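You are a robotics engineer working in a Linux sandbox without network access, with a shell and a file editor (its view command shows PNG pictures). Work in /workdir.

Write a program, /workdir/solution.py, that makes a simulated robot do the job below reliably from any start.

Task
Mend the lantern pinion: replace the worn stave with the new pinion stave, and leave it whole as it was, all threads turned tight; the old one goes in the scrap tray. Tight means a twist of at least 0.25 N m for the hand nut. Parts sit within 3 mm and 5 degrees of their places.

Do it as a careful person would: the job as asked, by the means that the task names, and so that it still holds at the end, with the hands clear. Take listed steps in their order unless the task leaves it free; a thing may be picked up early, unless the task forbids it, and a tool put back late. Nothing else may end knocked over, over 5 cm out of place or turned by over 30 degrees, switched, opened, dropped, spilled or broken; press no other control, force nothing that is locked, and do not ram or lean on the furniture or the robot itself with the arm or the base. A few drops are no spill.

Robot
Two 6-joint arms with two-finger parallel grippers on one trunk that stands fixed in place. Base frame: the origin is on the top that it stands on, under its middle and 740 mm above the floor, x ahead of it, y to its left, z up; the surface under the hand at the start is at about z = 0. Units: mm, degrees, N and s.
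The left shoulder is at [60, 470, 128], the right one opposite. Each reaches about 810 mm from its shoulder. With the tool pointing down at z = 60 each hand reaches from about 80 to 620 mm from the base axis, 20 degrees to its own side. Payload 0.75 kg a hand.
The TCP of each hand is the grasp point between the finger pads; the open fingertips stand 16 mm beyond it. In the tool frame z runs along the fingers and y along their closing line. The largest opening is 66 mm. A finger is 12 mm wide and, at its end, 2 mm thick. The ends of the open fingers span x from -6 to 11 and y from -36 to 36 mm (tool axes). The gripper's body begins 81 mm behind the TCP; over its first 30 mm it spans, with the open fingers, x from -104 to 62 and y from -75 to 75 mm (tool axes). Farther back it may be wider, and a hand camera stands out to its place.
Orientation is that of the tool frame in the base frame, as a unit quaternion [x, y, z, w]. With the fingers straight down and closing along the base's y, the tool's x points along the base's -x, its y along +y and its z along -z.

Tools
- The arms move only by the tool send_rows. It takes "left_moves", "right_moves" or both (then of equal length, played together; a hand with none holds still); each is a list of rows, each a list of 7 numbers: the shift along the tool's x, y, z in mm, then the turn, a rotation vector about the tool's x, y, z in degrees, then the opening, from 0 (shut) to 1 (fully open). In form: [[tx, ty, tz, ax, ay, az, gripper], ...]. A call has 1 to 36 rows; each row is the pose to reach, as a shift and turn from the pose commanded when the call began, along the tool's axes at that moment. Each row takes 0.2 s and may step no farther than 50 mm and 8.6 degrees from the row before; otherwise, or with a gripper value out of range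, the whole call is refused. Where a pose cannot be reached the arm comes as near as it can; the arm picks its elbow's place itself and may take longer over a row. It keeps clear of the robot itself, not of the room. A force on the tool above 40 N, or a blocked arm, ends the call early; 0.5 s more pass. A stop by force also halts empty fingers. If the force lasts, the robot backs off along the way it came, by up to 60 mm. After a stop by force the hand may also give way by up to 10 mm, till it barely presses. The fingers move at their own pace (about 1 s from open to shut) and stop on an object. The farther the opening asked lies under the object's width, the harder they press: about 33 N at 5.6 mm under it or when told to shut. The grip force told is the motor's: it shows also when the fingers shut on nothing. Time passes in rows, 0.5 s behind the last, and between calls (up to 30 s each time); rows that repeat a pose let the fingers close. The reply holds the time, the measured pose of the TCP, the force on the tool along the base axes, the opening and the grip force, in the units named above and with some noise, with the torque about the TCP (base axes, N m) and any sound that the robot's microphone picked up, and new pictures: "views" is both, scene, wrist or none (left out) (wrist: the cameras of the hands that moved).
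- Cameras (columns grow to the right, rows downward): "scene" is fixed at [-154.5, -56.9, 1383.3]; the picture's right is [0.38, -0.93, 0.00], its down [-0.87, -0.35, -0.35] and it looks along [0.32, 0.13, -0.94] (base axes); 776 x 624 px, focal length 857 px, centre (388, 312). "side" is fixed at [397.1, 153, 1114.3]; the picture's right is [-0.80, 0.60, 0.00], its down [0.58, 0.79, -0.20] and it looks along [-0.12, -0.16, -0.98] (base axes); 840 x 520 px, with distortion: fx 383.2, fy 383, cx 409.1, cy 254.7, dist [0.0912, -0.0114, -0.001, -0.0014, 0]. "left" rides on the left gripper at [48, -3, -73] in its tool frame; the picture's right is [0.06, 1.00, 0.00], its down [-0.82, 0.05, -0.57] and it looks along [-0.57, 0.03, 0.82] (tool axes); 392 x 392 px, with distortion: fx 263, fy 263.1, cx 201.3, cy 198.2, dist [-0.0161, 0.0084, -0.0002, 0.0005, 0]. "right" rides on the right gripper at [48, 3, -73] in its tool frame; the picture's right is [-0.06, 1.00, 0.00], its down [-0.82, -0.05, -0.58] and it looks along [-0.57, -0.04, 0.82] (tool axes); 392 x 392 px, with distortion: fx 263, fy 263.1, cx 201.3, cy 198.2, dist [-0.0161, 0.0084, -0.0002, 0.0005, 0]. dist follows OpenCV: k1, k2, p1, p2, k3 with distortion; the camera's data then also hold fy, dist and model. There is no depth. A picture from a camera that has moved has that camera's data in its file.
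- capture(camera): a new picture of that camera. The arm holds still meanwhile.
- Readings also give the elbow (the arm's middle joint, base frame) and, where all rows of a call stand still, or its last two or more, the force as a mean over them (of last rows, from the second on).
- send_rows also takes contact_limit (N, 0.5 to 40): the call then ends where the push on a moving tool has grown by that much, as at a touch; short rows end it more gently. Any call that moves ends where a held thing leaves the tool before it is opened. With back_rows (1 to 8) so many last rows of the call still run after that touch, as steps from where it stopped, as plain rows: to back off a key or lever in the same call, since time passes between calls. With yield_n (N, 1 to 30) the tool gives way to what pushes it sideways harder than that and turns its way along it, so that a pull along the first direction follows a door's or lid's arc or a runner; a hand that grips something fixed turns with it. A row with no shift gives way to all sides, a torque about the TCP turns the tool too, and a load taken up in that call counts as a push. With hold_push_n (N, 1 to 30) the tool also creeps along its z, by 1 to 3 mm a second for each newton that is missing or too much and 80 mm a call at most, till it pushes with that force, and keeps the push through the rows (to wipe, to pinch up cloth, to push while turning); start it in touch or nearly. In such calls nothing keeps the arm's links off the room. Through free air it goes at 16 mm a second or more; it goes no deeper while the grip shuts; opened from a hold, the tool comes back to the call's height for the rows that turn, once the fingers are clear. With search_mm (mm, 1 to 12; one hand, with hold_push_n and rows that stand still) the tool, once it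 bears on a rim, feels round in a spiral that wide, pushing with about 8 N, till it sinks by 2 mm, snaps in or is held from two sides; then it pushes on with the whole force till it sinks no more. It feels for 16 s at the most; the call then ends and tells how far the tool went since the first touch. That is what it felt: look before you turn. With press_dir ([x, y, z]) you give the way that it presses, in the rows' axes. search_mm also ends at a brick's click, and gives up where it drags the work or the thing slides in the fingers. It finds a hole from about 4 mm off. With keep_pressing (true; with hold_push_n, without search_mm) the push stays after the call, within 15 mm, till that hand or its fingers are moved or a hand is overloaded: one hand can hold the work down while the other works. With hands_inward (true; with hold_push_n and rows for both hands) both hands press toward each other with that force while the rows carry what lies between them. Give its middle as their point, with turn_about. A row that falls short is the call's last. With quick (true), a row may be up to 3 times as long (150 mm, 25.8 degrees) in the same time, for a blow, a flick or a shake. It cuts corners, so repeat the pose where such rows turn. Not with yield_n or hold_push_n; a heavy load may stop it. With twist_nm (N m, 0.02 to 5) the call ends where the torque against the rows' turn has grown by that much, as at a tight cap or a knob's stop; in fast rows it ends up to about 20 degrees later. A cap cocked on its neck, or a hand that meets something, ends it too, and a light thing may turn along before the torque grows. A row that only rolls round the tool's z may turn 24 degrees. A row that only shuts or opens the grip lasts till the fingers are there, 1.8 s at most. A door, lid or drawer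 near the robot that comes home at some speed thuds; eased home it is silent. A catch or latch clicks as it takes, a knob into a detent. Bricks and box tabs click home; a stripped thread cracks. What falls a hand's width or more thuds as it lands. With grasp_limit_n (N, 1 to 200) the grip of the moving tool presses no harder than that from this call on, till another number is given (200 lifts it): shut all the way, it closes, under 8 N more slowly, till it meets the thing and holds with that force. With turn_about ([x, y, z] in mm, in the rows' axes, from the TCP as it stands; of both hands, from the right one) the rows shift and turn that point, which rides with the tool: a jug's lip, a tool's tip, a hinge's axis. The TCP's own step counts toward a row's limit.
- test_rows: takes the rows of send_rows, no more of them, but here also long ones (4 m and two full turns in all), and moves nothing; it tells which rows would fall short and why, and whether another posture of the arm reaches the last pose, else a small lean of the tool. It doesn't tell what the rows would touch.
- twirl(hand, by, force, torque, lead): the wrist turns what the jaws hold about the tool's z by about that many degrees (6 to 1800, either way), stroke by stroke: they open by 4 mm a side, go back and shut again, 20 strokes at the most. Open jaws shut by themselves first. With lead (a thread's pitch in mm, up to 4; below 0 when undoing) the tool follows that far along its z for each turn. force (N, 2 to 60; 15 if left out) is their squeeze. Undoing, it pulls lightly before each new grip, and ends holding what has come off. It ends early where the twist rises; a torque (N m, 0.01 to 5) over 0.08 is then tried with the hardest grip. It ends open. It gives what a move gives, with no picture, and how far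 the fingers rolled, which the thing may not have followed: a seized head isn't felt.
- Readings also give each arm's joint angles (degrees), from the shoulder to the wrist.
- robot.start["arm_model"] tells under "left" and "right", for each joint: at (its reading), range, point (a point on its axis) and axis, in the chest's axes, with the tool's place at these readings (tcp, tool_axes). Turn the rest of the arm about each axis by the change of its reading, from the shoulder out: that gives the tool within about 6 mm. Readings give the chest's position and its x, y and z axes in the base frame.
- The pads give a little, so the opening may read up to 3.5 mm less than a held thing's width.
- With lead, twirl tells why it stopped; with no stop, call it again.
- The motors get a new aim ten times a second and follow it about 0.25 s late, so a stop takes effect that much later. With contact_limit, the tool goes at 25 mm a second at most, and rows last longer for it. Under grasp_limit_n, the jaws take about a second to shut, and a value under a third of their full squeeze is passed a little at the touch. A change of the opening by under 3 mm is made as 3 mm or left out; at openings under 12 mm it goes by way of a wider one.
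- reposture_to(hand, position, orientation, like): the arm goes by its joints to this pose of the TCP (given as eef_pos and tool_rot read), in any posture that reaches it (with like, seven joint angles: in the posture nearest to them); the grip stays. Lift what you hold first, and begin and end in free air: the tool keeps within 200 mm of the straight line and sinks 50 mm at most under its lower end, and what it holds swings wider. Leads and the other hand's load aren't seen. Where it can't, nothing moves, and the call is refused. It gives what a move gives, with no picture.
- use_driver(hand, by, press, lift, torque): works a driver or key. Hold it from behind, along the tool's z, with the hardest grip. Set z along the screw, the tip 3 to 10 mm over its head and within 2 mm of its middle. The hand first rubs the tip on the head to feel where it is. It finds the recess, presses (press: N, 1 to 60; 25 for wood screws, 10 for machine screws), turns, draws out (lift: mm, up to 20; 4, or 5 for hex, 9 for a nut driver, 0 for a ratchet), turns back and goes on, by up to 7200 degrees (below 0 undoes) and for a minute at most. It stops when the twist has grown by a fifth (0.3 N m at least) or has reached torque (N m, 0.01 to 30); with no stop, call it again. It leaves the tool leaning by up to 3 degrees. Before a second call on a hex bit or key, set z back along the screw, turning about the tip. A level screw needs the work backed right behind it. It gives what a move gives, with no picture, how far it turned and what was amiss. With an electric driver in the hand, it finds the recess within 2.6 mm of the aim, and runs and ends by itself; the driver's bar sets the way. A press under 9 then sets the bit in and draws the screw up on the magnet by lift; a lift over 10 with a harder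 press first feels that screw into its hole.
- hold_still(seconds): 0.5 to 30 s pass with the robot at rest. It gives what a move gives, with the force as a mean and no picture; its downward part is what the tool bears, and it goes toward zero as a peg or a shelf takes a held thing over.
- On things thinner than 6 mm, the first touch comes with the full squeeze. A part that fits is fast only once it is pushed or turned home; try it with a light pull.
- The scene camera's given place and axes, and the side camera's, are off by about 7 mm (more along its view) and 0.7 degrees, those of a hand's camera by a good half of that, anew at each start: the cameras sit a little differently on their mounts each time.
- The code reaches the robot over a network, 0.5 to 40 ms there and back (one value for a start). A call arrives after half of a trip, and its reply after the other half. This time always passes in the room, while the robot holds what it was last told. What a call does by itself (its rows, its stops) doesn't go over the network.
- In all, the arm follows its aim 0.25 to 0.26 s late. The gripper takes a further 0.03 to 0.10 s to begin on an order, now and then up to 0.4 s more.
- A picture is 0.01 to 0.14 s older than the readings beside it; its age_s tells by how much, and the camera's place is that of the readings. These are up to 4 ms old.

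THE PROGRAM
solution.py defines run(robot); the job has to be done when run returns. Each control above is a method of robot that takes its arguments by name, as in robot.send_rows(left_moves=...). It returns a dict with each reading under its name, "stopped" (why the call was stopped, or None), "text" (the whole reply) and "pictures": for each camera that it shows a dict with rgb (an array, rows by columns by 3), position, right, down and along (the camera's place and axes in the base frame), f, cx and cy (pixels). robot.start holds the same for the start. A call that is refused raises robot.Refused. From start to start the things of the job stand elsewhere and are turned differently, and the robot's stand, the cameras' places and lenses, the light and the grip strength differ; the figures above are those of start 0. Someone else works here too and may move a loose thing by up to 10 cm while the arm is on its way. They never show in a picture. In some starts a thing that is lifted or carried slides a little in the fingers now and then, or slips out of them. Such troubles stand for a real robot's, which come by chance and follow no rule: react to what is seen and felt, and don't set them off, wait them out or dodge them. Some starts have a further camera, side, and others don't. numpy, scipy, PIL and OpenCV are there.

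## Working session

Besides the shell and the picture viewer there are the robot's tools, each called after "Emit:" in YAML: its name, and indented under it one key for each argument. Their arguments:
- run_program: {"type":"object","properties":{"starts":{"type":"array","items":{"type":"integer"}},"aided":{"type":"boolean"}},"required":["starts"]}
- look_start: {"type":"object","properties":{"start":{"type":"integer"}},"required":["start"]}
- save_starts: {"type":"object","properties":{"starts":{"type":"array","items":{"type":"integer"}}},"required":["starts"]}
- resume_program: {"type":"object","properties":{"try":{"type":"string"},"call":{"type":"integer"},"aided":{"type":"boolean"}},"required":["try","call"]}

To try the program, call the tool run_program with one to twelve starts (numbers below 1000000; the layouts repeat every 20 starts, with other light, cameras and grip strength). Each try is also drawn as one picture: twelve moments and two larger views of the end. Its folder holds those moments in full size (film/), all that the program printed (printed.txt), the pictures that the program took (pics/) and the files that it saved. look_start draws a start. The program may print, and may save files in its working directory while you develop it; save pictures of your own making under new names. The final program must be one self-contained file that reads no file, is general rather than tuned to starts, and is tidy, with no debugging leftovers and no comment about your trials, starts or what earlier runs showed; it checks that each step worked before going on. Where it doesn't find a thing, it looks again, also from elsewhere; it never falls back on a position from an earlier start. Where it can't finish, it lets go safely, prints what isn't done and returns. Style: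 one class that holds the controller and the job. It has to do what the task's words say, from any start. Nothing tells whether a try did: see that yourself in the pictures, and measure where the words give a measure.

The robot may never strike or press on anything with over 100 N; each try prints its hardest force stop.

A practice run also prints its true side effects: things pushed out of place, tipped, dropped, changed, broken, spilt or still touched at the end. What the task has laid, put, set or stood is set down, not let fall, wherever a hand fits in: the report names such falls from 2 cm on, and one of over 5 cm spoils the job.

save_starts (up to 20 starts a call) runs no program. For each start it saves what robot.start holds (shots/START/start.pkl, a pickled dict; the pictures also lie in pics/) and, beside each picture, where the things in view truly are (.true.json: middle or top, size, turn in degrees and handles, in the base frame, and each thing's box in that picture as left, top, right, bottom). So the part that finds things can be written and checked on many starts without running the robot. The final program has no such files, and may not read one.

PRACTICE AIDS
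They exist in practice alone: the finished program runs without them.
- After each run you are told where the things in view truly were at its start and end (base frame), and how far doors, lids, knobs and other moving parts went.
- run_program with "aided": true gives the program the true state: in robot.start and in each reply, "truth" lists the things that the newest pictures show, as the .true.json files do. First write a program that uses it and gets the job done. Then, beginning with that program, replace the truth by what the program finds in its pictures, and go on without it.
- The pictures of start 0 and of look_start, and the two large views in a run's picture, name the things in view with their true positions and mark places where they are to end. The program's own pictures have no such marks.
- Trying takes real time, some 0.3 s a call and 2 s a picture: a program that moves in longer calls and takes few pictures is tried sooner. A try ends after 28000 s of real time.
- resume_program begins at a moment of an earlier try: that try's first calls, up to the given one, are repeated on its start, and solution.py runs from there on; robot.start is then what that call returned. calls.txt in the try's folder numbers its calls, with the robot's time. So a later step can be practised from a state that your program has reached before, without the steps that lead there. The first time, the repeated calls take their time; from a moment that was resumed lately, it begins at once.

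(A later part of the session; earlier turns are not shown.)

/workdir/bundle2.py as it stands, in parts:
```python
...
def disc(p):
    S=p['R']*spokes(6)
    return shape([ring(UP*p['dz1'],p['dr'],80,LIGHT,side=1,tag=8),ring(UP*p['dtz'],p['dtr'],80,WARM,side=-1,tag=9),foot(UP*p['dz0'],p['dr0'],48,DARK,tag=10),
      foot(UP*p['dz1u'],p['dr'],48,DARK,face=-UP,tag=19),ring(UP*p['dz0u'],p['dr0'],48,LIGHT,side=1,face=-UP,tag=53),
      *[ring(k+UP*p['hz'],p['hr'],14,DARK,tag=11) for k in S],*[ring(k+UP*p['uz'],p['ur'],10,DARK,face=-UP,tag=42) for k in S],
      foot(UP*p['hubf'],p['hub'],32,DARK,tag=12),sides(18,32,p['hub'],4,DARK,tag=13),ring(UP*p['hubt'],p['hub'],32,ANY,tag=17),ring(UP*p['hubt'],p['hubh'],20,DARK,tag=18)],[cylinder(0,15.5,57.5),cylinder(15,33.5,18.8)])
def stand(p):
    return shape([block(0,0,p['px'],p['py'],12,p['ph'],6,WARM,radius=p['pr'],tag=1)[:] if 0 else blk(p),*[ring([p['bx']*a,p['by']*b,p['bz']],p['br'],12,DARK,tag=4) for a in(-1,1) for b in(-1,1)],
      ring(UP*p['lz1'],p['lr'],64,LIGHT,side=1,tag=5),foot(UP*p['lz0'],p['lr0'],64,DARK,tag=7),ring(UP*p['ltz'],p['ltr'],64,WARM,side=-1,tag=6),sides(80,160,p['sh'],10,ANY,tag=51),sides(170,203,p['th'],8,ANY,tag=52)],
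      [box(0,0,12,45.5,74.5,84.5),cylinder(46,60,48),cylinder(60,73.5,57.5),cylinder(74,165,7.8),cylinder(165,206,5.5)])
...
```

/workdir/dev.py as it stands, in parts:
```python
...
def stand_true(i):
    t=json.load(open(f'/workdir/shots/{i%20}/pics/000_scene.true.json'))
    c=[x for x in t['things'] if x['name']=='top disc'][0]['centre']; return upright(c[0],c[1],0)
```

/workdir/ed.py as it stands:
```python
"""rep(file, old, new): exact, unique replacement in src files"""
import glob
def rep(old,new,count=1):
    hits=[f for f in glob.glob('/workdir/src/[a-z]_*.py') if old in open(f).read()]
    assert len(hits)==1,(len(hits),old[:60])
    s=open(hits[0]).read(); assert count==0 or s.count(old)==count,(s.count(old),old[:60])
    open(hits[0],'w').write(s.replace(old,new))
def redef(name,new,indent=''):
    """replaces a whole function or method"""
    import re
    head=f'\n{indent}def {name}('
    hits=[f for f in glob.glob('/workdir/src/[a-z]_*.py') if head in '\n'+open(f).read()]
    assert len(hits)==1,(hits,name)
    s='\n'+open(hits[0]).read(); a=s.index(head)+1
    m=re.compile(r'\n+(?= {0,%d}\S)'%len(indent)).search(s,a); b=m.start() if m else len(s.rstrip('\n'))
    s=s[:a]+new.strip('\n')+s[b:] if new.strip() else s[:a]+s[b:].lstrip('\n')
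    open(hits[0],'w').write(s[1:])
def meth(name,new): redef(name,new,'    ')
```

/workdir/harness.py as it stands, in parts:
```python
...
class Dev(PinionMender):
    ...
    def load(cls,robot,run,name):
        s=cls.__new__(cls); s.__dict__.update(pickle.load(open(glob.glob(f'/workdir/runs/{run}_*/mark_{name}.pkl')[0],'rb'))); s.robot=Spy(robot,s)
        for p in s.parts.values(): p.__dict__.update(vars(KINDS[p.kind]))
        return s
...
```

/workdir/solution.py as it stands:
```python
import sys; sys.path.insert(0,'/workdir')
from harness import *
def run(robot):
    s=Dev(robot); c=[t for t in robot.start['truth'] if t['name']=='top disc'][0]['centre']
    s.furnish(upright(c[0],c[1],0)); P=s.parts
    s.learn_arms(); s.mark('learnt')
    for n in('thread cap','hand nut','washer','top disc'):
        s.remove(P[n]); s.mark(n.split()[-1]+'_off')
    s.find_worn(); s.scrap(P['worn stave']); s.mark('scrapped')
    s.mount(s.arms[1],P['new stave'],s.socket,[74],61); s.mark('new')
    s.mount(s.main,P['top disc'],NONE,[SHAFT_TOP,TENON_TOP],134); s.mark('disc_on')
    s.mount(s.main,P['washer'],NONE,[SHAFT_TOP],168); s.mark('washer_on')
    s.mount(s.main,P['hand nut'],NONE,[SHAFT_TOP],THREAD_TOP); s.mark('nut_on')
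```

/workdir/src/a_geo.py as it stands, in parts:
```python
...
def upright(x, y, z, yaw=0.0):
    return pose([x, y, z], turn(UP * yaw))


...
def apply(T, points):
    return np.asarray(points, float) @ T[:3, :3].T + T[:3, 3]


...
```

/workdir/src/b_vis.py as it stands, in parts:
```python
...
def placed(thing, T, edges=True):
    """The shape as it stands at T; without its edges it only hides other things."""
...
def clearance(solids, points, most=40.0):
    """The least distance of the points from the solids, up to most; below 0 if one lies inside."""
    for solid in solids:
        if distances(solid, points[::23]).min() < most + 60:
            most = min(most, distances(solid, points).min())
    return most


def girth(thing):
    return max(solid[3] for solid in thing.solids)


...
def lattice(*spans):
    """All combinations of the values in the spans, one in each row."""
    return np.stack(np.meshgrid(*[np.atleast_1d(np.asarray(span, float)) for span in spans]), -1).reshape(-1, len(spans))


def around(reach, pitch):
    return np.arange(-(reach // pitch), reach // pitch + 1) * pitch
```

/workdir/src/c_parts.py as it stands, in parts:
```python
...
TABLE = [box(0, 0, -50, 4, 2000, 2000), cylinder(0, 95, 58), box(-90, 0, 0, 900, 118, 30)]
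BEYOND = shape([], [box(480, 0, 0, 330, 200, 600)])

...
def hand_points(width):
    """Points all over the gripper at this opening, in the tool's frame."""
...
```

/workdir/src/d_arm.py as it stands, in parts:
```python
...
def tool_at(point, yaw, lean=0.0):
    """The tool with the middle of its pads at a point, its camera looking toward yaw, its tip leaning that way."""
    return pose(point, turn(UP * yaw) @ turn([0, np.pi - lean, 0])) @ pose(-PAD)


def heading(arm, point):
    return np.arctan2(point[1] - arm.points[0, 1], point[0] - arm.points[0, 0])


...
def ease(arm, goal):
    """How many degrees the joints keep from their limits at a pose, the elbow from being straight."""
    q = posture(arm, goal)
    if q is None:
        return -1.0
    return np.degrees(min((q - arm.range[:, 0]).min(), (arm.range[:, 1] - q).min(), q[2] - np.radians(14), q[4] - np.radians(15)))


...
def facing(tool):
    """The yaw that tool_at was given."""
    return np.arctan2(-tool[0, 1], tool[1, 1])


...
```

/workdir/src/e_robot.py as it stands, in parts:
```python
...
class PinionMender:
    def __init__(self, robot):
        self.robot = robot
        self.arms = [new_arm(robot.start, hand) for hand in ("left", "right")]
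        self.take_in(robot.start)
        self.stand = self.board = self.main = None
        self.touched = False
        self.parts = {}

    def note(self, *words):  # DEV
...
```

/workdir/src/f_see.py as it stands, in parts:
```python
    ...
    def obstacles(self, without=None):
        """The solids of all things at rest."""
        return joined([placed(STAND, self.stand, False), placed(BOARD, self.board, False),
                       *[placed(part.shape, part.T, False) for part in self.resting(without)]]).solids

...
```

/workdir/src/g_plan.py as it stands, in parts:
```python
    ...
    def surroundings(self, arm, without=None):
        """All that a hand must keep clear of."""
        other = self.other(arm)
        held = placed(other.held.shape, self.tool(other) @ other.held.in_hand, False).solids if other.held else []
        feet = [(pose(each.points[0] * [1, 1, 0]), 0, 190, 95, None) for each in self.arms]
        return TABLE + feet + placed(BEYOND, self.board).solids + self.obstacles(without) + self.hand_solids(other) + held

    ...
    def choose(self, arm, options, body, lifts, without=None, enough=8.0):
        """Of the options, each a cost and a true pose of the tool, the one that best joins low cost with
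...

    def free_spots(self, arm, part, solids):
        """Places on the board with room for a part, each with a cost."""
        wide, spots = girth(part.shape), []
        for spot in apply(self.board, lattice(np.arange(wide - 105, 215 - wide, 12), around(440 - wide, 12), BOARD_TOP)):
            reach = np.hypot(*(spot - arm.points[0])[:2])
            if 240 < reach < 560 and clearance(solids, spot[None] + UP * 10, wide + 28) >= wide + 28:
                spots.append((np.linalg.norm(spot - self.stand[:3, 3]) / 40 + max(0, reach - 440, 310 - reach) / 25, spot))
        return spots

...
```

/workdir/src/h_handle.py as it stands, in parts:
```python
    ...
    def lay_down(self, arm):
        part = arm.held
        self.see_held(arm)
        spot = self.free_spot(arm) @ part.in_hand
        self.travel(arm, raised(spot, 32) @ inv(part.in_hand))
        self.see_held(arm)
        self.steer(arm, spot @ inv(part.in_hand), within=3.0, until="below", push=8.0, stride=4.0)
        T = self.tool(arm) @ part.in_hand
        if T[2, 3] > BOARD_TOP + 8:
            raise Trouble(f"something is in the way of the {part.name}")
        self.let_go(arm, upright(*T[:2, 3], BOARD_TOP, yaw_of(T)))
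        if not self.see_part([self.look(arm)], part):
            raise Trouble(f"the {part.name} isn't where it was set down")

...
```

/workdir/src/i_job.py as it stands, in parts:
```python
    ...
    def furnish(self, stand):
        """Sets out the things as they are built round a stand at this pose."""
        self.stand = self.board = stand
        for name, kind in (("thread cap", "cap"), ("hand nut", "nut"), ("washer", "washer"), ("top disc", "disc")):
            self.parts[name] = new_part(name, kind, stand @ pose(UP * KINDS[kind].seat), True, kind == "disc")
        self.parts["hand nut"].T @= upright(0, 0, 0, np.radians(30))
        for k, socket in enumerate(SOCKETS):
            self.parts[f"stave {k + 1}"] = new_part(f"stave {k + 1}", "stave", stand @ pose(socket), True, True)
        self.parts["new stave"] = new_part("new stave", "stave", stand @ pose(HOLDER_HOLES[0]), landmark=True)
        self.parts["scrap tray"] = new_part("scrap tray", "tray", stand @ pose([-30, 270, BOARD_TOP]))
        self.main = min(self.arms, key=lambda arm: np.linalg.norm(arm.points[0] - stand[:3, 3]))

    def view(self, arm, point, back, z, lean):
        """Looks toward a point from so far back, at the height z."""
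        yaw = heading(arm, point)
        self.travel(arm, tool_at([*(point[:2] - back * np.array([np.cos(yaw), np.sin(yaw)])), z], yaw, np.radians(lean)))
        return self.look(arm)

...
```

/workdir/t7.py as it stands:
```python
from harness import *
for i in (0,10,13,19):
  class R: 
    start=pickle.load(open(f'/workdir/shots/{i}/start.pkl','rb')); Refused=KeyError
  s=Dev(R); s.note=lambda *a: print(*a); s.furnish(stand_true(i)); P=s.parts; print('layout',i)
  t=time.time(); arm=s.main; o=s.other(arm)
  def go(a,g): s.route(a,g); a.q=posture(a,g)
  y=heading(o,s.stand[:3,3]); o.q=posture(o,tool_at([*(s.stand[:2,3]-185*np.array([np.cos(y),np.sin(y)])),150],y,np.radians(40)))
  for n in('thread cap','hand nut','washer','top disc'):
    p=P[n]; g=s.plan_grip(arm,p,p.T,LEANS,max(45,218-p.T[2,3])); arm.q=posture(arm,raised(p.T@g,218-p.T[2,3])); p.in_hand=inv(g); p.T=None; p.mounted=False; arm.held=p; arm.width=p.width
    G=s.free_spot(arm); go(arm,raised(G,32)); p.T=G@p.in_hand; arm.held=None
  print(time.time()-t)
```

```bash
cd /workdir; cat > t8.py <<'E'
from harness import *
for i in (0,10,19):
  class R: 
    start=pickle.load(open(f'/workdir/shots/{i}/start.pkl','rb')); Refused=KeyError
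  s=Dev(R); s.note=lambda *a: None; s.furnish(stand_true(i)); P=s.parts; arm=s.main; p=P['top disc']; sol=s.obstacles(); sur=s.surroundings(arm); print('layout',i)
  sg=-1 if arm.hand=='right' else 1
  for y in range(0,440,25):
    row=''
    for x in range(-70,190,20):
        spot=apply(s.board,[x,sg*y,12]); c=clearance(sol,spot[None]+UP*10,100)-58
        g=tool_at(spot+UP*26,heading(arm,spot),np.radians(14))
        row+=f' {c:3.0f}/{clearance(sur[1:],apply(g,hand_points(58))):3.0f}/{ease(arm,g):2.0f}' if c>10 else '     .     '
    print(f'{sg*y:4d}',row)
E
python t8.py
```

```text
layout 0
   0      .          .          .          .          .          .          .          .          .          .          .       18/ -7/31  38/ -1/27
 -25      .          .          .          .          .          .          .          .          .          .          .       18/ -6/34  38/ -1/32
 -50      .          .          .          .          .          .          .          .          .          .          .       18/  8/38  38/ -1/35
 -75      .          .          .          .          .          .          .          .          .          .          .       18/ 19/38  38/ -1/38
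-100      .          .          .          .          .          .          .          .          .          .          .       13/ 19/35  24/ -1/37
-125      .          .          .          .          .          .          .          .          .          .          .          .          .     
-150      .          .          .          .          .          .          .          .          .          .          .          .          .     
-175      .          .          .          .          .          .          .          .          .          .          .          .          .     
-200      .          .          .          .          .          .          .          .          .          .          .          .          .     
-225      .          .          .          .          .          .          .          .          .          .          .          .          .     
-250      .          .          .          .          .          .          .          .          .          .          .          .          .     
-275      .          .          .          .          .          .          .          .          .          .          .          .          .     
-300   11/  3/24     .          .          .          .          .          .          .          .          .          .          .          .     
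-325   24/-11/22  10/  6/24     .          .          .          .          .          .          .          .          .          .          .     
-350   42/-24/20  31/ -6/23  23/ 13/23  20/ 31/22  15/ 40/22     .          .          .          .          .          .          .          .     
-375   42/-34/19  42/-15/22  42/  5/24  35/ 24/23  15/ 40/22     .          .          .          .          .          .          .          .     
-400   42/-40/18  42/-20/21  42/ -1/24  35/ 19/23  15/ 39/22     .          .          .          .          .          .          .          .     
-425   42/-43/17  42/-23/20  42/ -3/23  39/ 17/23  20/ 37/22     .          .          .          .          .          .          .          .     
layout 10
   0      .          .          .          .          .          .          .          .          .          .          .       18/ -7/38  38/ -2/35
 -25      .          .          .          .          .          .          .          .          .          .          .       18/ -7/38  38/ -1/38
 -50      .          .          .          .          .          .          .          .          .          .          .       18/  3/35  38/ -1/37
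 -75      .          .          .          .          .          .          .          .          .          .          .       18/ 19/34  38/ -1/35
-100      .          .          .          .          .          .          .          .          .          .          .       13/ 20/32  24/ -0/34
-125      .          .          .          .          .          .          .          .          .          .          .          .          .     
-150      .          .          .          .          .          .          .          .          .          .          .          .          .     
-175      .          .          .          .          .          .          .          .          .          .          .          .          .     
-200      .          .          .          .          .          .          .          .          .          .          .          .          .     
-225      .          .          .          .          .          .          .          .          .          .          .          .          .     
-250      .          .          .          .          .          .          .          .          .          .          .          .          .     
-275      .          .          .          .          .          .          .          .          .          .          .          .          .     
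-300   11/-24/20     .          .          .          .          .          .          .          .          .          .          .          .     
-325   24/-33/19  10/-14/22     .          .          .          .          .          .          .          .          .          .          .     
-350   42/-40/18  31/-20/21  23/ -0/24  20/ 19/23  15/ 39/22     .          .          .          .          .          .          .          .     
-375   42/-43/17  42/-23/20  42/ -3/23  35/ 17/23  15/ 37/22     .          .          .          .          .          .          .          .     
-400   42/-41/18  42/-22/20  42/ -2/24  35/ 18/23  15/ 38/22     .          .          .          .          .          .          .          .     
-425   42/-36/18  42/-17/21  42/  2/24  39/ 22/23  20/ 40/22     .          .          .          .          .          .          .          .     
layout 19
   0      .          .          .          .          .          .          .          .          .          .          .       18/ -7/25  38/ -0/21
  25      .          .          .          .          .          .          .          .          .          .          .       18/ -3/30  38/ -1/26
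  50      .          .          .          .          .          .          .          .          .          .          .       18/ 11/34  38/ -1/31
  75      .          .          .          .          .          .          .          .          .          .          .       18/ 19/37  38/ -1/34
 100      .          .          .          .          .          .          .          .          .          .          .       19/ 19/38  39/ -1/38
 125      .          .          .          .          .          .          .          .          .          .       11/ 26/34  28/ 19/36  42/ -1/38
 150      .          .          .          .          .          .          .          .          .       17/ 34/31  28/ 39/32  42/ 19/34  42/ -1/36
 175      .          .          .          .          .          .          .          .       10/ 40/28  29/ 40/29  42/ 39/31  42/ 20/32  42/ -0/34
 200      .          .          .          .          .          .          .          .          .       27/ 40/28  42/ 40/29  42/ 20/31  42/  1/33
 225      .          .          .          .          .          .          .          .          .       27/ 40/27  42/ 40/28  42/ 21/30  42/  1/31
 250      .          .          .          .          .          .          .          .          .       27/ 40/26  42/ 40/27  42/ 22/29  42/  3/30
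 275      .          .          .          .          .          .          .          .          .       27/ 40/25  42/ 40/26  42/ 24/28  42/  4/29
 300      .          .          .          .          .          .          .          .          .       27/ 40/24  42/ 40/26  42/ 25/27  42/  6/28
 325      .          .          .          .          .          .          .          .          .       27/ 40/24  42/ 40/25  42/ 28/26  42/  9/28
 350      .          .          .          .          .          .          .          .          .       27/ 40/23  42/ 40/24  42/ 31/26  42/ 11/27
 375      .          .          .          .          .          .          .          .       14/ 39/22  32/ 40/23  42/ 40/24  42/ 34/25  42/ 14/27
 400      .          .          .          .          .          .          .       13/ 28/22  27/ 40/22  42/ 40/23  42/ 40/24  42/ 37/25  42/ 18/26
 425   22/-39/18  22/-19/21  22/  0/24  22/ 20/23  22/ 40/22  22/ 40/21  26/ 40/21  34/ 40/22  42/ 40/22  42/ 40/23  42/ 40/24  42/ 40/25  42/ 22/26
```

```bash
cd /workdir; python - <<'E'
from ed import *
meth('free_spots','')
meth('free_spot','''
    def free_spot(self, arm, part, in_hand, kept=()):
        """A free place on the board where the hand can set down a part that it holds like this."""
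        solids, wide = self.obstacles() + list(kept), girth(part.shape)
        turned = -facing(inv(in_hand))
        options = []
        for spot in apply(self.board, lattice(np.arange(wide - 105, 215 - wide, 10), around(460 - wide, 10), BOARD_TOP)):
            reach = np.hypot(*(spot - arm.points[0])[:2])
            room = clearance(solids, spot[None] + UP * 10, wide + 35) - wide if 220 < reach < 560 else 0
            if room > 14:
                cost = np.linalg.norm(spot - self.stand[:3, 3]) / 60 + max(0, reach - 440, 300 - reach) / 30 - room / 5
                options.append((cost, upright(*spot, heading(arm, spot) + turned) @ inv(in_hand)))
        return self.choose(arm, options, hand_points(part.opening), (9, 25, HOVER + 10), enough=12.0) @ in_hand
''')
rep('''        spot = self.free_spot(arm) @ part.in_hand
''','''        spot = self.free_spot(arm, part, part.in_hand, self.kept if part.kind != "disc" else ())
''')
rep('''        self.main = min(self.arms, key=lambda arm: np.linalg.norm(arm.points[0] - stand[:3, 3]))
''','''        self.main = min(self.arms, key=lambda arm: np.linalg.norm(arm.points[0] - stand[:3, 3]))

    def keep_room(self, disc):
        """Few places on the board are wide enough for the top disc, so one is kept free for it."""
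        spot = self.free_spot(self.main, disc, inv(tool_at(UP * disc.grip, 0, np.radians(LEANS[0]))))
        self.kept = placed(disc.shape, spot).solids
''')
rep("box(480, 0, 0, 330, 200, 600)","box(492, 0, 0, 330, 200, 600)")
rep("self.parts = {}\n","self.parts, self.kept = {}, []\n")
E
sed -i 's/G=s.free_spot(arm);/G=s.free_spot(arm,p,p.in_hand,s.kept if p.kind!="disc" else ())@inv(p.in_hand);/; s/^  for n in(/  s.keep_room(P["top disc"])\n  for n in(/' t7.py; python t7.py
```

```text
layout 0
chosen right [ 443. -130.   48.] yaw 42 lean 14 cost room ease [ 1.2 12.  37.9]
chosen right [290. -40. 217.] yaw 68 lean 14 cost room ease [ 0.3  8.  38.4]
chosen right [ 226. -180.   33.] yaw 60 lean 14 cost room ease [-4.4 12.  21.1]
route right [ 226. -180.   65.] (9, 14) [0. 0. 0.] [13. 24.]
chosen right [290. -40. 197.] yaw 90 lean 14 cost room ease [ 1.4  7.4 40.1]
chosen right [ 462. -280.   33.] yaw 25 lean 14 cost room ease [-1.9 12.  28.4]
route right [ 462. -280.   65.] (9, 17) [0. 0. 0.] [13. 14.]
chosen right [290. -40. 187.] yaw 68 lean 14 cost room ease [ 0.3  8.  43.8]
chosen right [ 467. -360.   31.] yaw 15 lean 14 cost room ease [-0.9 12.  26. ]
route right [ 467. -360.   63.] (2, 18) [0. 0. 0.] [20. 16.]
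chosen right [290. -40. 170.] yaw 68 lean 14 cost room ease [ 0.3  8.  40.2]
chosen right [ 443. -130.   48.] yaw 42 lean 14 cost room ease [ 1.2 12.  37.9]
route right [ 443. -130.   80.] (9, 12) [0.  0.4 0. ] [31. 21.]
12.295963764190674
layout 10
chosen right [ 443. -180.   48.] yaw 37 lean 14 cost room ease [ 0.2 12.  34.4]
chosen right [290. -90. 217.] yaw 68 lean 14 cost room ease [ 0.4  8.  42.3]
chosen right [ 456. -290.   33.] yaw 24 lean 14 cost room ease [-2.7 12.  27.6]
route right [ 456. -290.   65.] (10, 1) [0. 0. 0.] [13. 20.]
chosen right [290. -90. 197.] yaw 30 lean 14 cost room ease [ 1.4  7.4 43.9]
chosen right [ 222. -230.   33.] yaw 56 lean 14 cost room ease [-4.  12.  19.9]
route right [ 222. -230.   65.] (9, 14) [0. 0. 0.] [13. 24.]
chosen right [290. -90. 187.] yaw 68 lean 14 cost room ease [ 0.4  8.  47.3]
chosen right [ 467. -360.   31.] yaw 15 lean 14 cost room ease [-1.6 12.  26. ]
route right [ 467. -360.   63.] (2, 18) [0. 0. 0.] [20. 16.]
chosen right [290. -90. 170.] yaw 68 lean 14 cost room ease [ 0.4  8.  43.9]
chosen right [ 443. -180.   48.] yaw 37 lean 14 cost room ease [ 0.2 12.  34.4]
route right [ 443. -180.   80.] (11, 15) [0. 0. 0.] [31. 21.]
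11.80920934677124
layout 13
chosen left [423. 220.  48.] yaw -35 lean 14 cost room ease [-3.5 12.  30.7]
chosen left [290.  60. 217.] yaw -67 lean 14 cost room ease [ 0.3  8.  40.2]
chosen left [226. 200.  33.] yaw -58 lean 14 cost room ease [-4.4 12.  20.6]
route left [226. 200.  65.] (6, 14) [0. 0. 0.] [13. 23.]
chosen left [290.  60. 197.] yaw -90 lean 14 cost room ease [ 1.5  7.4 41.7]
chosen left [462. 330.  33.] yaw -19 lean 14 cost room ease [-1.7 12.  26.8]
route left [462. 330.  65.] (5, 21) [0. 0. 0.] [13. 19.]
chosen left [290.  60. 187.] yaw -67 lean 14 cost room ease [ 0.3  8.  45.4]
chosen left [457. 110.  31.] yaw -42 lean 14 cost room ease [-0.9 12.  37.6]
route left [457. 110.  63.] (2, 18) [0. 0. 0.] [20. 14.]
chosen left [290.  60. 170.] yaw -67 lean 14 cost room ease [ 0.3  8.  41.9]
chosen left [423. 220.  48.] yaw -35 lean 14 cost room ease [-3.5 12.  30.7]
route left [423. 220.  80.] (5, 24) [0. 0. 0.] [31. 38.]
13.277326345443726
layout 19
chosen left [413. 210.  48.] yaw -36 lean 14 cost room ease [-3.1 12.  30.5]
chosen left [290.  10. 217.] yaw -67 lean 14 cost room ease [ 0.2  8.  34.7]
chosen left [226. 150.  33.] yaw -63 lean 14 cost room ease [-4.4 12.  22.4]
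route left [226. 150.  65.] (5, 10) [0. 0. 0.] [13. 24.]
chosen left [290.  10. 197.] yaw -90 lean 14 cost room ease [ 1.3  7.4 36.9]
chosen left [422. 100.  33.] yaw -46 lean 14 cost room ease [-1.8 12.  36.3]
route left [422. 100.  65.] (4, 10) [0. 0. 0.] [13. 24.]
chosen left [290.  10. 187.] yaw -67 lean 14 cost room ease [ 0.2  8.  40.6]
chosen left [467. 320.  31.] yaw -20 lean 14 cost room ease [-1. 12. 27.]
route left [467. 320.  63.] (2, 18) [0. 0. 0.] [20. 12.]
chosen left [290.  10. 170.] yaw -67 lean 14 cost room ease [ 0.2  8.  36.6]
chosen left [413. 210.  48.] yaw -36 lean 14 cost room ease [-3.1 12.  30.5]
route left [413. 210.  80.] (4, 10) [0. 0. 0.] [31. 39.]
14.085081338882446
```

```bash
cd /workdir; sed -i "s/    s.learn_arms(); s.mark('learnt')/    s.learn_arms(); s.keep_room(P['top disc']); s.mark('learnt')/" solution.py; cat > lg.sh <<'E'
#!/bin/bash
# lg.sh RUN from to [pattern to drop]
awk -F'[[ ]' -v a=${2:-0} -v b=${3:-99999} '/^\[/{k=$2} k>=a && k<=b' runs/$1_*/log.txt | grep -v "  steer\|  lag${4:+\\|$4}" | sed 's/left_contact_force.*right_grip_force: [0-9.]* |//' | cut -c1-${W:-170}
E
chmod +x lg.sh
```

```text
(no output)
```

Emit:
run_program:
  starts: [0]
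  aided: true

```text
start 0: the program ran to its end; ended at 850 s after 822 calls; force stops 0; side effects: none; picture: runs/016_start0/film.png
truly, at the start (base frame, mm): pinion stave middle [300.0, -245.0, 55.0], turned -90.0 degrees; pinion stave middle [290.0, -81.0, 104.0], turned -90.0 degrees; pinion stave middle [326.0, -60.0, 104.0], turned -90.0 degrees; pinion stave middle [326.0, -19.0, 104.0], turned -90.0 degrees; pinion stave middle [290.0, 1.0, 104.0], turned -90.0 degrees; pinion stave middle [255.0, -19.0, 104.0], turned -90.0 degrees; top disc middle [290.0, -40.0, 151.0], turned -90.0 degrees; thick washer middle [290.0, -40.0, 172.0], turned -90.0 degrees; hand nut middle [290.0, -40.0, 185.0], turned -90.0 degrees; thread cap middle [290.0, -40.0, 206.0], turned -90.0 degrees; worn stave middle [255.0, -60.0, 104.0], turned -90.0 degrees; scrap tray top [260.0, 230.0, 16.0], turned -90.0 degrees; pinion stand middle [290.0, -40.0, 109.0], turned -90.0 degrees; pinion repair board middle [345.0, -40.0, 12.0], turned -90.0 degrees; scrap tray middle [260.0, 230.0, 28.0], turned -90.0 degrees
truly, at the end (base frame, mm): pinion stave middle [253.0, -64.0, 104.0], turned -33.0 degrees; pinion stave middle [288.0, -84.0, 104.0], turned -90.0 degrees; pinion stave middle [324.0, -64.0, 104.0], turned -90.0 degrees; pinion stave middle [323.0, -23.0, 104.0], turned -90.0 degrees; pinion stave middle [288.0, -3.0, 104.0], turned -90.0 degrees; pinion stave middle [252.0, -23.0, 104.0], turned -90.0 degrees; top disc middle [288.0, -43.0, 151.0], turned -90.0 degrees; thick washer middle [288.0, -43.0, 172.0], turned -100.0 degrees; hand nut middle [288.0, -44.0, 195.0], turned -179.0 degrees; thread cap middle [217.0, -178.0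, 22.0], turned -95.0 degrees; worn stave middle [256.0, 229.0, 25.0], turned 179.0 degrees; scrap tray top [259.0, 230.0, 16.0], turned -90.0 degrees; scrap tray middle [259.0, 230.0, 28.0], turned -90.0 degrees; pinion stand middle [288.0, -44.0, 109.0], turned -90.0 degrees; pinion repair board middle [345.0, -40.0, 12.0], turned -90.0 degrees; pinion leaflet middle [643.0, 222.0, 133.0], turned -90.0 degrees
MARK learnt 16
MARK cap_off 70
MARK nut_off 231
MARK washer_off 301
MARK disc_off 387
MARK scrapped 460
MARK new 549
MARK disc_on 661
MARK washer_on 744
MARK nut_on 822
```

```bash
cd /workdir; ./lg.sh 016 300 9999 "look "; grep "  lag" runs/016_start0/log.txt | cut -c1-120
```

```text
[301 359s] part washer 79 86 [ 0.1 -0.8  1.5] [ 0.2 -0.1 -0. ] [ 467.7 -359.5   13.5]
      true [468.0, -360.0, 16.0] yaw -143.0 tilt 0
[301 359s] MARK washer_off call 301
[301 359s] chosen right [288. -42. 170.] yaw 68 lean 14 cost room ease [ 0.3  8.  40.8]
[301 359s] route right [288. -42. 215.] (12, 21) [0. 0. 0.] [ 7. 26.]
[303 368s] part top disc 165 185 [-0.1 -0.1 -0. ] [-0.1  0.   0.2] [288.1 -43.  134. ]
      true [288.0, -44.0, 151.0] yaw -90.0 tilt 0
[309 372s] part top disc 164 188 [-0.  -0.1  0.1] [-0.1  0.1 -0. ] [288.1 -43.  134. ]
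      true [288.0, -44.0, 151.0] yaw -90.0 tilt 0
[353 405s] held top disc (125, 158) (126, 158) False [0.1 0.3 0.3] [ 0.1  0.1 -0. ] at [288.6 -43.9 221.2] 0.4 0.2
      true [289.0, -44.0, 238.0] yaw -90.0 tilt 1
[353 405s] chosen right [ 444. -129.   48.] yaw 42 lean 14 cost room ease [ 0.9 12.  37.4]
[353 405s] route right [ 444. -129.   80.] (10, 13) [0. 0. 0.] [33. 22.]
[355 413s] held top disc (135, 158) (136, 158) False [ 0.1  0.  -0.1] [ 0.1 -0.1  0. ] at [ 440.7 -132.    40.1] 0.5 -26.4
      true [441.0, -132.0, 56.0] yaw -116.0 tilt 0
[387 438s] part top disc 190 195 [-0.4 -1.3  0.9] [-0.1  0.1  0.2] [ 442.  -130.6   12.9]
      true [442.0, -131.0, 29.0] yaw -115.0 tilt 0
[387 438s] MARK disc_off call 387
[387 438s] route left [235.  76. 250.] (0, 1) [0. 0. 0.] [40. 40.]
[389 441s] route right [ 227. -158.  250.] (0, 1) [0. 0. 0.] [21. 40.]
[391 446s] shades [1.01 1.08 1.21 0.25 1.02 0.95]
[391 446s] route right [ 179. -247.  230.] (0, 1) [0. 0. 0.] [40. 40.]
[393 448s] chosen left [248. -64. 136.] yaw 0 lean 45 cost room ease [ 3.5  8.  29.2]
[393 448s] route left [248. -64. 181.] (0, 1) [0. 0. 0.] [40. 19.]
[395 454s] part worn stave 24 31 [ 0.  -0.  -0.1] [0. 0. 0.] [252.7 -63.5  60.9]
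      true [253.0, -64.0, 104.0] yaw -90.0 tilt 0
[399 457s] part worn stave 25 36 [0.  0.  0.1] [0. 0. 0.] [252.7 -63.5  61. ]
      true [253.0, -64.0, 104.0] yaw -90.0 tilt 0
[428 479s] held worn stave (32, 44) (27, 42) False [-0.7 -1.4  0.3] [-0.9 -0.3 -0. ] at [251.  -65.1  86.6] 0.7 -0.2
      true [252.0, -65.0, 129.0] yaw -90.0 tilt 1
[428 479s] route left [249. 243. 240.] (2, 22) [ 0.  11.8  0. ] [14. 40.]
[430 490s] part scrap tray 65 96 [ 0.3 -0.1 -3.9] [0.1 0.2 0.2] [260.3 229.9   8.1]
      true [260.0, 230.0, 28.0] yaw -90.0 tilt 0
[430 490s] chosen left [261. 199.  35.] yaw -90 lean -35 cost room ease [ 4.4  8.  30.9]
[430 490s] route left [261. 199.  90.] (0, 1) [0. 0. 0.] [40. 40.]
[447 505s] scrap [261.  271.9  16.1] 79.96356336240613
[460 515s] MARK scrapped call 460
[460 515s] chosen right [252. -64. 137.] yaw 60 lean 22 cost room ease [ 1.2  7.6 34. ]
[460 515s] chosen right [ 299. -245.   88.] yaw 10 lean 22 cost room ease [ 1.7  8.  28. ]
[460 515s] route right [ 299. -245.  133.] (0, 1) [0. 0. 0.] [40. 30.]
[462 519s] part new stave 45 52 [-0.1 -0.1 -0. ] [-0.1  0.   0. ] [ 299.9 -245.2   12. ]
      true [300.0, -245.0, 55.0] yaw -90.0 tilt 0
[469 524s] part new stave 45 53 [ 0.1 -0.  -0.2] [-0.  0.  0.] [ 299.9 -245.2   11.8]
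      true [300.0, -245.0, 55.0] yaw -90.0 tilt 0
[493 543s] held new stave (36, 44) (36, 44) False [ 2.   1.  -0.2] [ 0.9 -1.1  0. ] at [ 302.6 -244.1   34.7] 1.1 0.2
      true [302.0, -244.0, 78.0] yaw -92.0 tilt 2
[493 543s] chosen right [252. -65. 138.] yaw 70 lean 21 cost room ease [ 0.4  7.1 35.2]
[493 543s] chosen left [145.  92. 160.] yaw -55 lean 40 cost room ease [ 8.2 25.  20.8]
[493 543s] route left [145.  92. 160.] (0, 1) [0. 0. 0.] [28. 40.]
[495 548s] route right [252. -65. 173.] (0, 21) [0. 0. 0.] [15. 20.]
[498 555s] held new stave (74, 92) (78, 92) False [-0.2  0.4  0.3] [ 0.3 -0.3  0. ] at [253.6 -63.7  95.2] 0.3 60.0
      true [253.0, -65.0, 139.0] yaw -32.0 tilt 1
[508 563s] held new stave (68, 91) (68, 91) False [ 0.2 -0.1  0.1] [-0.  -0.1  0. ] at [252.7 -63.3  83. ] 0.7 60.0
      true [252.0, -65.0, 126.0] yaw -32.0 tilt 1
[530 579s] inserted [-0.5 -1.7  0.4] [-4.2 -8.7 14.6]
[549 594s] part new stave 87 105 [0.2 0.3 0.1] [0.  0.1 0. ] [252.5 -63.2  61.1]
      true [253.0, -64.0, 104.0] yaw -33.0 tilt 0
[549 594s] MARK new call 549
[549 594s] chosen right [288. -42. 170.] yaw 68 lean 14 cost room ease [ 0.3  8.  39.5]
[549 594s] chosen right [ 442. -130.   49.] yaw 42 lean 14 cost room ease [ 0.   8.  36.4]
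[549 594s] route right [ 442. -130.   94.] (10, 1) [0. 0. 0.] [17. 29.]
[551 600s] part top disc 185 190 [ 0.1  0.1 -0. ] [-0.1  0.1  0. ] [ 442.1 -130.6   12.8]
      true [442.0, -131.0, 29.0] yaw -115.0 tilt 0
[559 606s] part top disc 197 202 [ 0.  -0.2 -0.1] [-0.1  0.1 -0.1] [ 442.  -130.8   12.8]
      true [442.0, -131.0, 29.0] yaw -115.0 tilt 0
[587 627s] held top disc (135, 160) (137, 160) False [ 0.2  0.3 -0. ] [ 0.7 -0.4 -0.3] at [ 442.  -130.1   37.1] 0.2 -25.9
      true [442.0, -130.0, 53.0] yaw -116.0 tilt 0
[587 627s] chosen right [288. -42. 170.] yaw 67 lean 14 cost room ease [ 0.3  8.  39.1]
[587 627s] chosen left [308. 145. 160.] yaw -96 lean 40 cost room ease [ 8.9 25.  35.9]
[587 627s] route left [308. 145. 160.] (0, 1) [0. 0. 0.] [40. 40.]
[589 633s] route right [288. -42. 264.] (2, 21) [0. 0. 0.] [22. 40.]
[592 641s] held top disc (217, 263) (217, 263) False [-0. -0.  0.] [ 0.   0.  -0.1] at [287.7 -42.6 219.5] 0.5 -0.1
      true [288.0, -43.0, 236.0] yaw -90.0 tilt 0
[596 646s] held top disc (215, 264) (215, 264) False [-0. -0. -0.] [-0.1  0.   0. ] at [287.5 -42.9 214.7] 0.5 -0.2
      true [288.0, -43.0, 231.0] yaw -90.0 tilt 0
[623 667s] held top disc (232, 328) (232, 328) False [-0.  0.  0.] [0.2 0.  0. ] at [288.4 -43.3 155.7] 0.2 -0.1
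      true [288.0, -44.0, 172.0] yaw -90.0 tilt 0
[648 687s] inserted [-0.1 -0.1 -0.3] [ 0.8  0.6 12. ]
[661 698s] part top disc 324 409 [ 0.2 -0.2  0.2] [-0.   0.1 -0.3] [288.3 -43.1 134.2]
      true [288.0, -44.0, 151.0] yaw -90.0 tilt 0
[661 698s] MARK disc_on call 661
[661 698s] chosen right [288. -42. 187.] yaw 68 lean 14 cost room ease [ 0.3  8.  43.2]
[661 698s] chosen right [ 468. -359.   32.] yaw 15 lean 14 cost room ease [ 0.   8.  24.8]
[661 698s] route right [ 468. -359.   77.] (9, 18) [0. 0. 0.] [19. 16.]
[663 705s] part washer 78 86 [-0.2 -0.1  0.1] [ 0.1 -0.1  0. ] [ 467.5 -359.4   13.6]
      true [468.0, -360.0, 16.0] yaw -143.0 tilt 0
[672 712s] part washer 79 86 [ 0.3 -0.3 -0.2] [ 0.1 -0.1  0. ] [ 467.5 -359.8   13.5]
      true [468.0, -360.0, 16.0] yaw -143.0 tilt 0
[693 728s] held washer (67, 72) (68, 72) False [ 0.3  0.5 -0.3] [ 1.  -0.5 -0. ] at [ 467.8 -359.2   35.7] 1.0 -53.1
      true [468.0, -359.0, 39.0] yaw -143.0 tilt 1
[693 728s] chosen right [289. -42. 188.] yaw 58 lean 13 cost room ease [ 0.2  8.  41.3]
[693 728s] chosen left [308. 145. 160.] yaw -96 lean 40 cost room ease [ 8.9 25.  35.9]
[693 728s] route left [308. 145. 160.] (0, 1) [0. 0. 0.] [40. 40.]
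[695 731s] route right [289. -42. 248.] (6, 21) [0. 0. 0.] [15. 27.]
[698 740s] held washer (54, 136) (139, 146) True [ 0.1  0.6 -4.8] [ 2.3 -0.5  0. ] at [289.1 -42.4 223.1] 2.3 -9.6
      true [288.0, -44.0, 227.0] yaw -99.0 tilt 2
[705 746s] held washer (137, 146) (138, 146) False [-0.1 -0.1  0.2] [ 0.6  0.4 -0.1] at [288.6 -42.5 211.8] 0.9 -10.2
      true [288.0, -43.0, 216.0] yaw -100.0 tilt 1
[734 767s] inserted [-0.5 -0.7  0. ] [-1.  -1.4  5.2]
[744 776s] part washer 126 153 [0.1 0.3 0.1] [-0.   0.   0.1] [288.2 -42.7 168.1]
      true [288.0, -43.0, 172.0] yaw -100.0 tilt 0
[744 776s] MARK washer_on call 744
[744 776s] chosen right [288. -43. 208.] yaw 60 lean 14 cost room ease [ 0.1  8.  42.8]
[744 776s] chosen right [ 463. -279.   34.] yaw 25 lean 14 cost room ease [ 0.   8.  27.1]
[744 776s] route right [ 463. -279.   79.] (9, 1) [0. 0. 0.] [22. 14.]
[746 782s] part hand nut 91 116 [ 0.2 -0.1  0.3] [ 0.  -0.1 -0.1] [ 462.5 -279.1   13.2]
      true [463.0, -279.0, 21.0] yaw 145.0 tilt 0
[753 787s] part hand nut 85 114 [ 0.1 -0.3  0.3] [-0.  -0.2  0.2] [ 462.2 -279.2   13.5]
      true [463.0, -279.0, 21.0] yaw 145.0 tilt 0
[779 807s] held hand nut (62, 85) (62, 84) False [-0.5  0.8 -0.8] [ 0.3 -0.4  0.1] at [ 462.8 -278.6   37.6] 0.8 -94.8
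      true [463.0, -279.0, 46.0] yaw 145.0 tilt 1
[779 807s] chosen right [288. -43. 211.] yaw 60 lean 15 cost room ease [ 0.1  8.  43.4]
[779 807s] chosen left [308. 145. 160.] yaw -96 lean 40 cost room ease [ 8.9 25.  35.9]
[779 807s] route left [308. 145. 160.] (0, 1) [0. 0. 0.] [40. 40.]
[781 810s] route right [288. -43. 252.] (6, 21) [0. 0. 0.] [14. 23.]
[784 819s] held hand nut (99, 130) (98, 130) False [ 0.3 -0.3  0.5] [ 0.5  0.6 -0.8] at [290.4 -42.4 224. ] 0.5 -61.0
      true [290.0, -43.0, 233.0] yaw 180.0 tilt 0
[790 824s] held hand nut (91, 129) (91, 129) False [-0.  0.  0.] [0.4 0.  0.8] at [288.  -43.  214.7] 0.5 -59.6
      true [288.0, -44.0, 223.0] yaw -180.0 tilt 1
[812 842s] inserted [-0.3 -0.1  0.5] [1.2 1.8 8.6]
[822 850s] part hand nut 128 175 [ 0.4 -0.   0.1] [-0.1  0.2  0.4] [288.3 -43.3 187.1]
      true [288.0, -44.0, 195.0] yaw -179.0 tilt 0
[822 850s] MARK nut_on call 822
[1 5s]   lag [ 0.3 -0.7 -4.9] [ 0.34  0.55  0.19 -0.67 -0.    0.2 ] [ 0.15  0.75  0.5  -0.   -0.45  0.07]
[3 8s]   lag [ 1.6 -0.8 -2.1] [ 0.02  0.4  -0.16 -0.37  0.03  0.08] [ 0.15  0.75 -0.5  -0.3  -0.45  0.3 ]
[5 11s]   lag [-1.  -0.1 -0.5] [ 0.13  0.07 -0.02  0.05  0.15  0.29] [ 0.12 -0.75  0.5   0.12 -0.45  0.18]
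[7 14s]   lag [-0.1  1.1  0. ] [ 0.13 -0.13 -0.01 -0.68  0.4   0.5 ] [ 0.04 -0.73  0.5  -0.3  -0.45  0.3 ]
[9 18s]   lag [-1.1  0.1 -1.4] [ 0.25 -0.17  0.44 -0.11 -0.38  0.14] [ 0.15 -0.75  0.5   0.08 -0.45 -0.3 ]
[11 22s]   lag [-0.8 -0.7 -0.6] [-0.04 -0.12  0.21  0.17  0.04  0.13] [-0.1   0.75 -0.5   0.18 -0.45 -0.18]
[13 25s]   lag [ 2.5 -1.4  0.8] [-0.39 -0.21  0.08 -0.28 -0.18 -0.35] [ 0.   -0.75  0.5  -0.07 -0.45 -0.08]
[15 28s]   lag [-1.2  0.5  1.7] [-0.02 -0.24 -0.13  0.79  0.23 -0.45] [ 0.09 -0.75  0.5   0.24 -0.45 -0.03]
[17 33s]   lag [-0.9  1.  -4. ] [ 0.17  0.62 -0.27 -0.05  0.46 -0.05] [-0.15  0.75 -0.5   0.25  0.45 -0.3 ]
[41 60s]   lag [ 0.7  0.2 -0.2] [ 0.08 -0.    0.11 -0.42 -0.37  0.6 ] [-0.    0.75  0.5   0.03 -0.45 -0.04]
[71 87s]   lag [ -4.  -10.4   6.6] [-0.16 -5.01  6.78 -0.02 -4.42  0.05] [ 0.14  0.75 -0.5  -0.21  0.45  0.25]
[169 236s]   lag [-0.1 -2.2 -3.1] [-0.04 -1.13  2.37 -0.16 -1.95 -0.17] [ 0.15 -0.75  0.5  -0.3  -0.45  0.3 ]
[200 268s]   lag [-3.7  3.   1.8] [-0.01 -0.72  0.76  1.64 -0.49 -0.88] [-0.15  0.35  0.5   0.3  -0.45 -0.3 ]
[232 298s]   lag [ 1.2 -1.1  0.1] [ 0.02 -0.18  0.26 -0.51 -0.21  0.04] [ 0.15  0.75 -0.5  -0.3  -0.45  0.3 ]
[268 335s]   lag [-1.2  2.  -2.2] [-0.07  0.3  -0.02  1.12  0.11 -0.73] [-0.15  0.71  0.45  0.3  -0.45 -0.3 ]
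[302 367s]   lag [-0.4 -0.2 -2.3] [ 0.25  0.04  0.35 -0.54 -0.22 -0.01] [ 0.15  0.75 -0.5  -0.13 -0.26  0.28]
[354 412s]   lag [-1.9 -1.8 -3.5] [-0.05  0.08  0.49  0.13  0.    0.34] [-0.    0.71  0.5  -0.02 -0.45  0.05]
[388 440s]   lag [-1.5 -0.  -1.3] [-0.07  0.04  0.15  0.59  0.06 -0.49] [-0.14  0.75 -0.5   0.3   0.45 -0.3 ]
[390 445s]   lag [-10.2 -11.3 -12. ] [ 1.68 -4.64  7.28 -2.02 -5.76  1.16] [ 0.15 -0.75  0.5   0.15  0.45 -0.17]
[392 448s]   lag [-4.1 -5.1 -4. ] [ 0.99 -2.07  2.2  -0.98 -1.23  1.02] [-0.15 -0.75  0.5   0.3   0.4  -0.3 ]
[394 453s]   lag [ 0.5 -0.2 -0.1] [ 0.06  0.46 -0.61 -0.43  0.51  0.13] [ 0.15  0.75 -0.5  -0.3   0.45  0.3 ]
[429 489s]   lag [ 1.   0.3 -0.7] [-0.72 -0.14  0.28  0.78 -0.46 -0.84] [-0.08  0.75  0.5   0.11 -0.45 -0.06]
[431 494s]   lag [ 2.1 -0.4 -0.2] [-0.07  0.29 -0.34 -0.39  0.1  -0.38] [ 0.15  0.75 -0.5  -0.3   0.45 -0.3 ]
[461 518s]   lag [0.5 2.4 0.2] [ 0.13  0.11 -0.07 -0.01 -0.53  0.54] [-0.15  0.75 -0.49 -0.3  -0.45  0.3 ]
[494 547s]   lag [ 0.8  1.5 -0.6] [ 0.15 -0.13  0.36 -0.94  0.14  0.67] [ 0.15 -0.75  0.5  -0.3  -0.45  0.3 ]
[496 553s]   lag [ 0.9 -1.  -1.2] [ 0.03 -0.02  0.25 -0.51 -0.2   0.24] [ 0.15  0.75 -0.5  -0.13 -0.45  0.25]
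[550 600s]   lag [ 0.4  2.  -1.7] [-0.68 -1.12  2.67  2.58 -4.22 -1.68] [-0.15  0.75 -0.5  -0.3  -0.45  0.3 ]
[588 632s]   lag [-0.2 -1.2  0.4] [-0.18  0.3  -0.21  0.78  0.49 -0.5 ] [-0.15  0.75 -0.5   0.3   0.45 -0.3 ]
[590 639s]   lag [-0.1  0.8 -8.7] [ 0.16  0.14  1.41 -0.27 -1.1   0.31] [ 0.15 -0.75  0.5  -0.3  -0.45  0.3 ]
[662 704s]   lag [-0.7  2.2  0.3] [-0.56 -0.45  0.76  2.56 -1.15 -1.73] [-0.15  0.71  0.47  0.3  -0.45 -0.3 ]
[694 730s]   lag [ 0.1  0.5 -4.5] [-0.02  0.46  0.23 -0.01 -0.22  0.18] [ 0.14 -0.41  0.26 -0.29 -0.28  0.27]
[696 738s]   lag [ 0.4 -0.3 -0.4] [ 0.13  0.14 -0.17 -0.47  0.24 -0.24] [ 0.15  0.75 -0.5  -0.3  -0.44  0.3 ]
[745 781s]   lag [-3.6  1.1 -2.5] [ 0.01 -0.26  0.94  0.96 -0.7  -0.76] [-0.15  0.75  0.5   0.3  -0.45 -0.3 ]
[780 809s]   lag [-1.4  0.8  1.5] [ 0.08 -0.48  0.26 -0.14 -0.04 -0.05] [-0.02  0.22 -0.25  0.04  0.14 -0.06]
[782 817s]   lag [ 2.4  0.5 -4.7] [ 0.04  0.59 -0.03 -0.64 -0.07  0.27] [ 0.15  0.75 -0.5  -0.3  -0.44  0.3 ]
```

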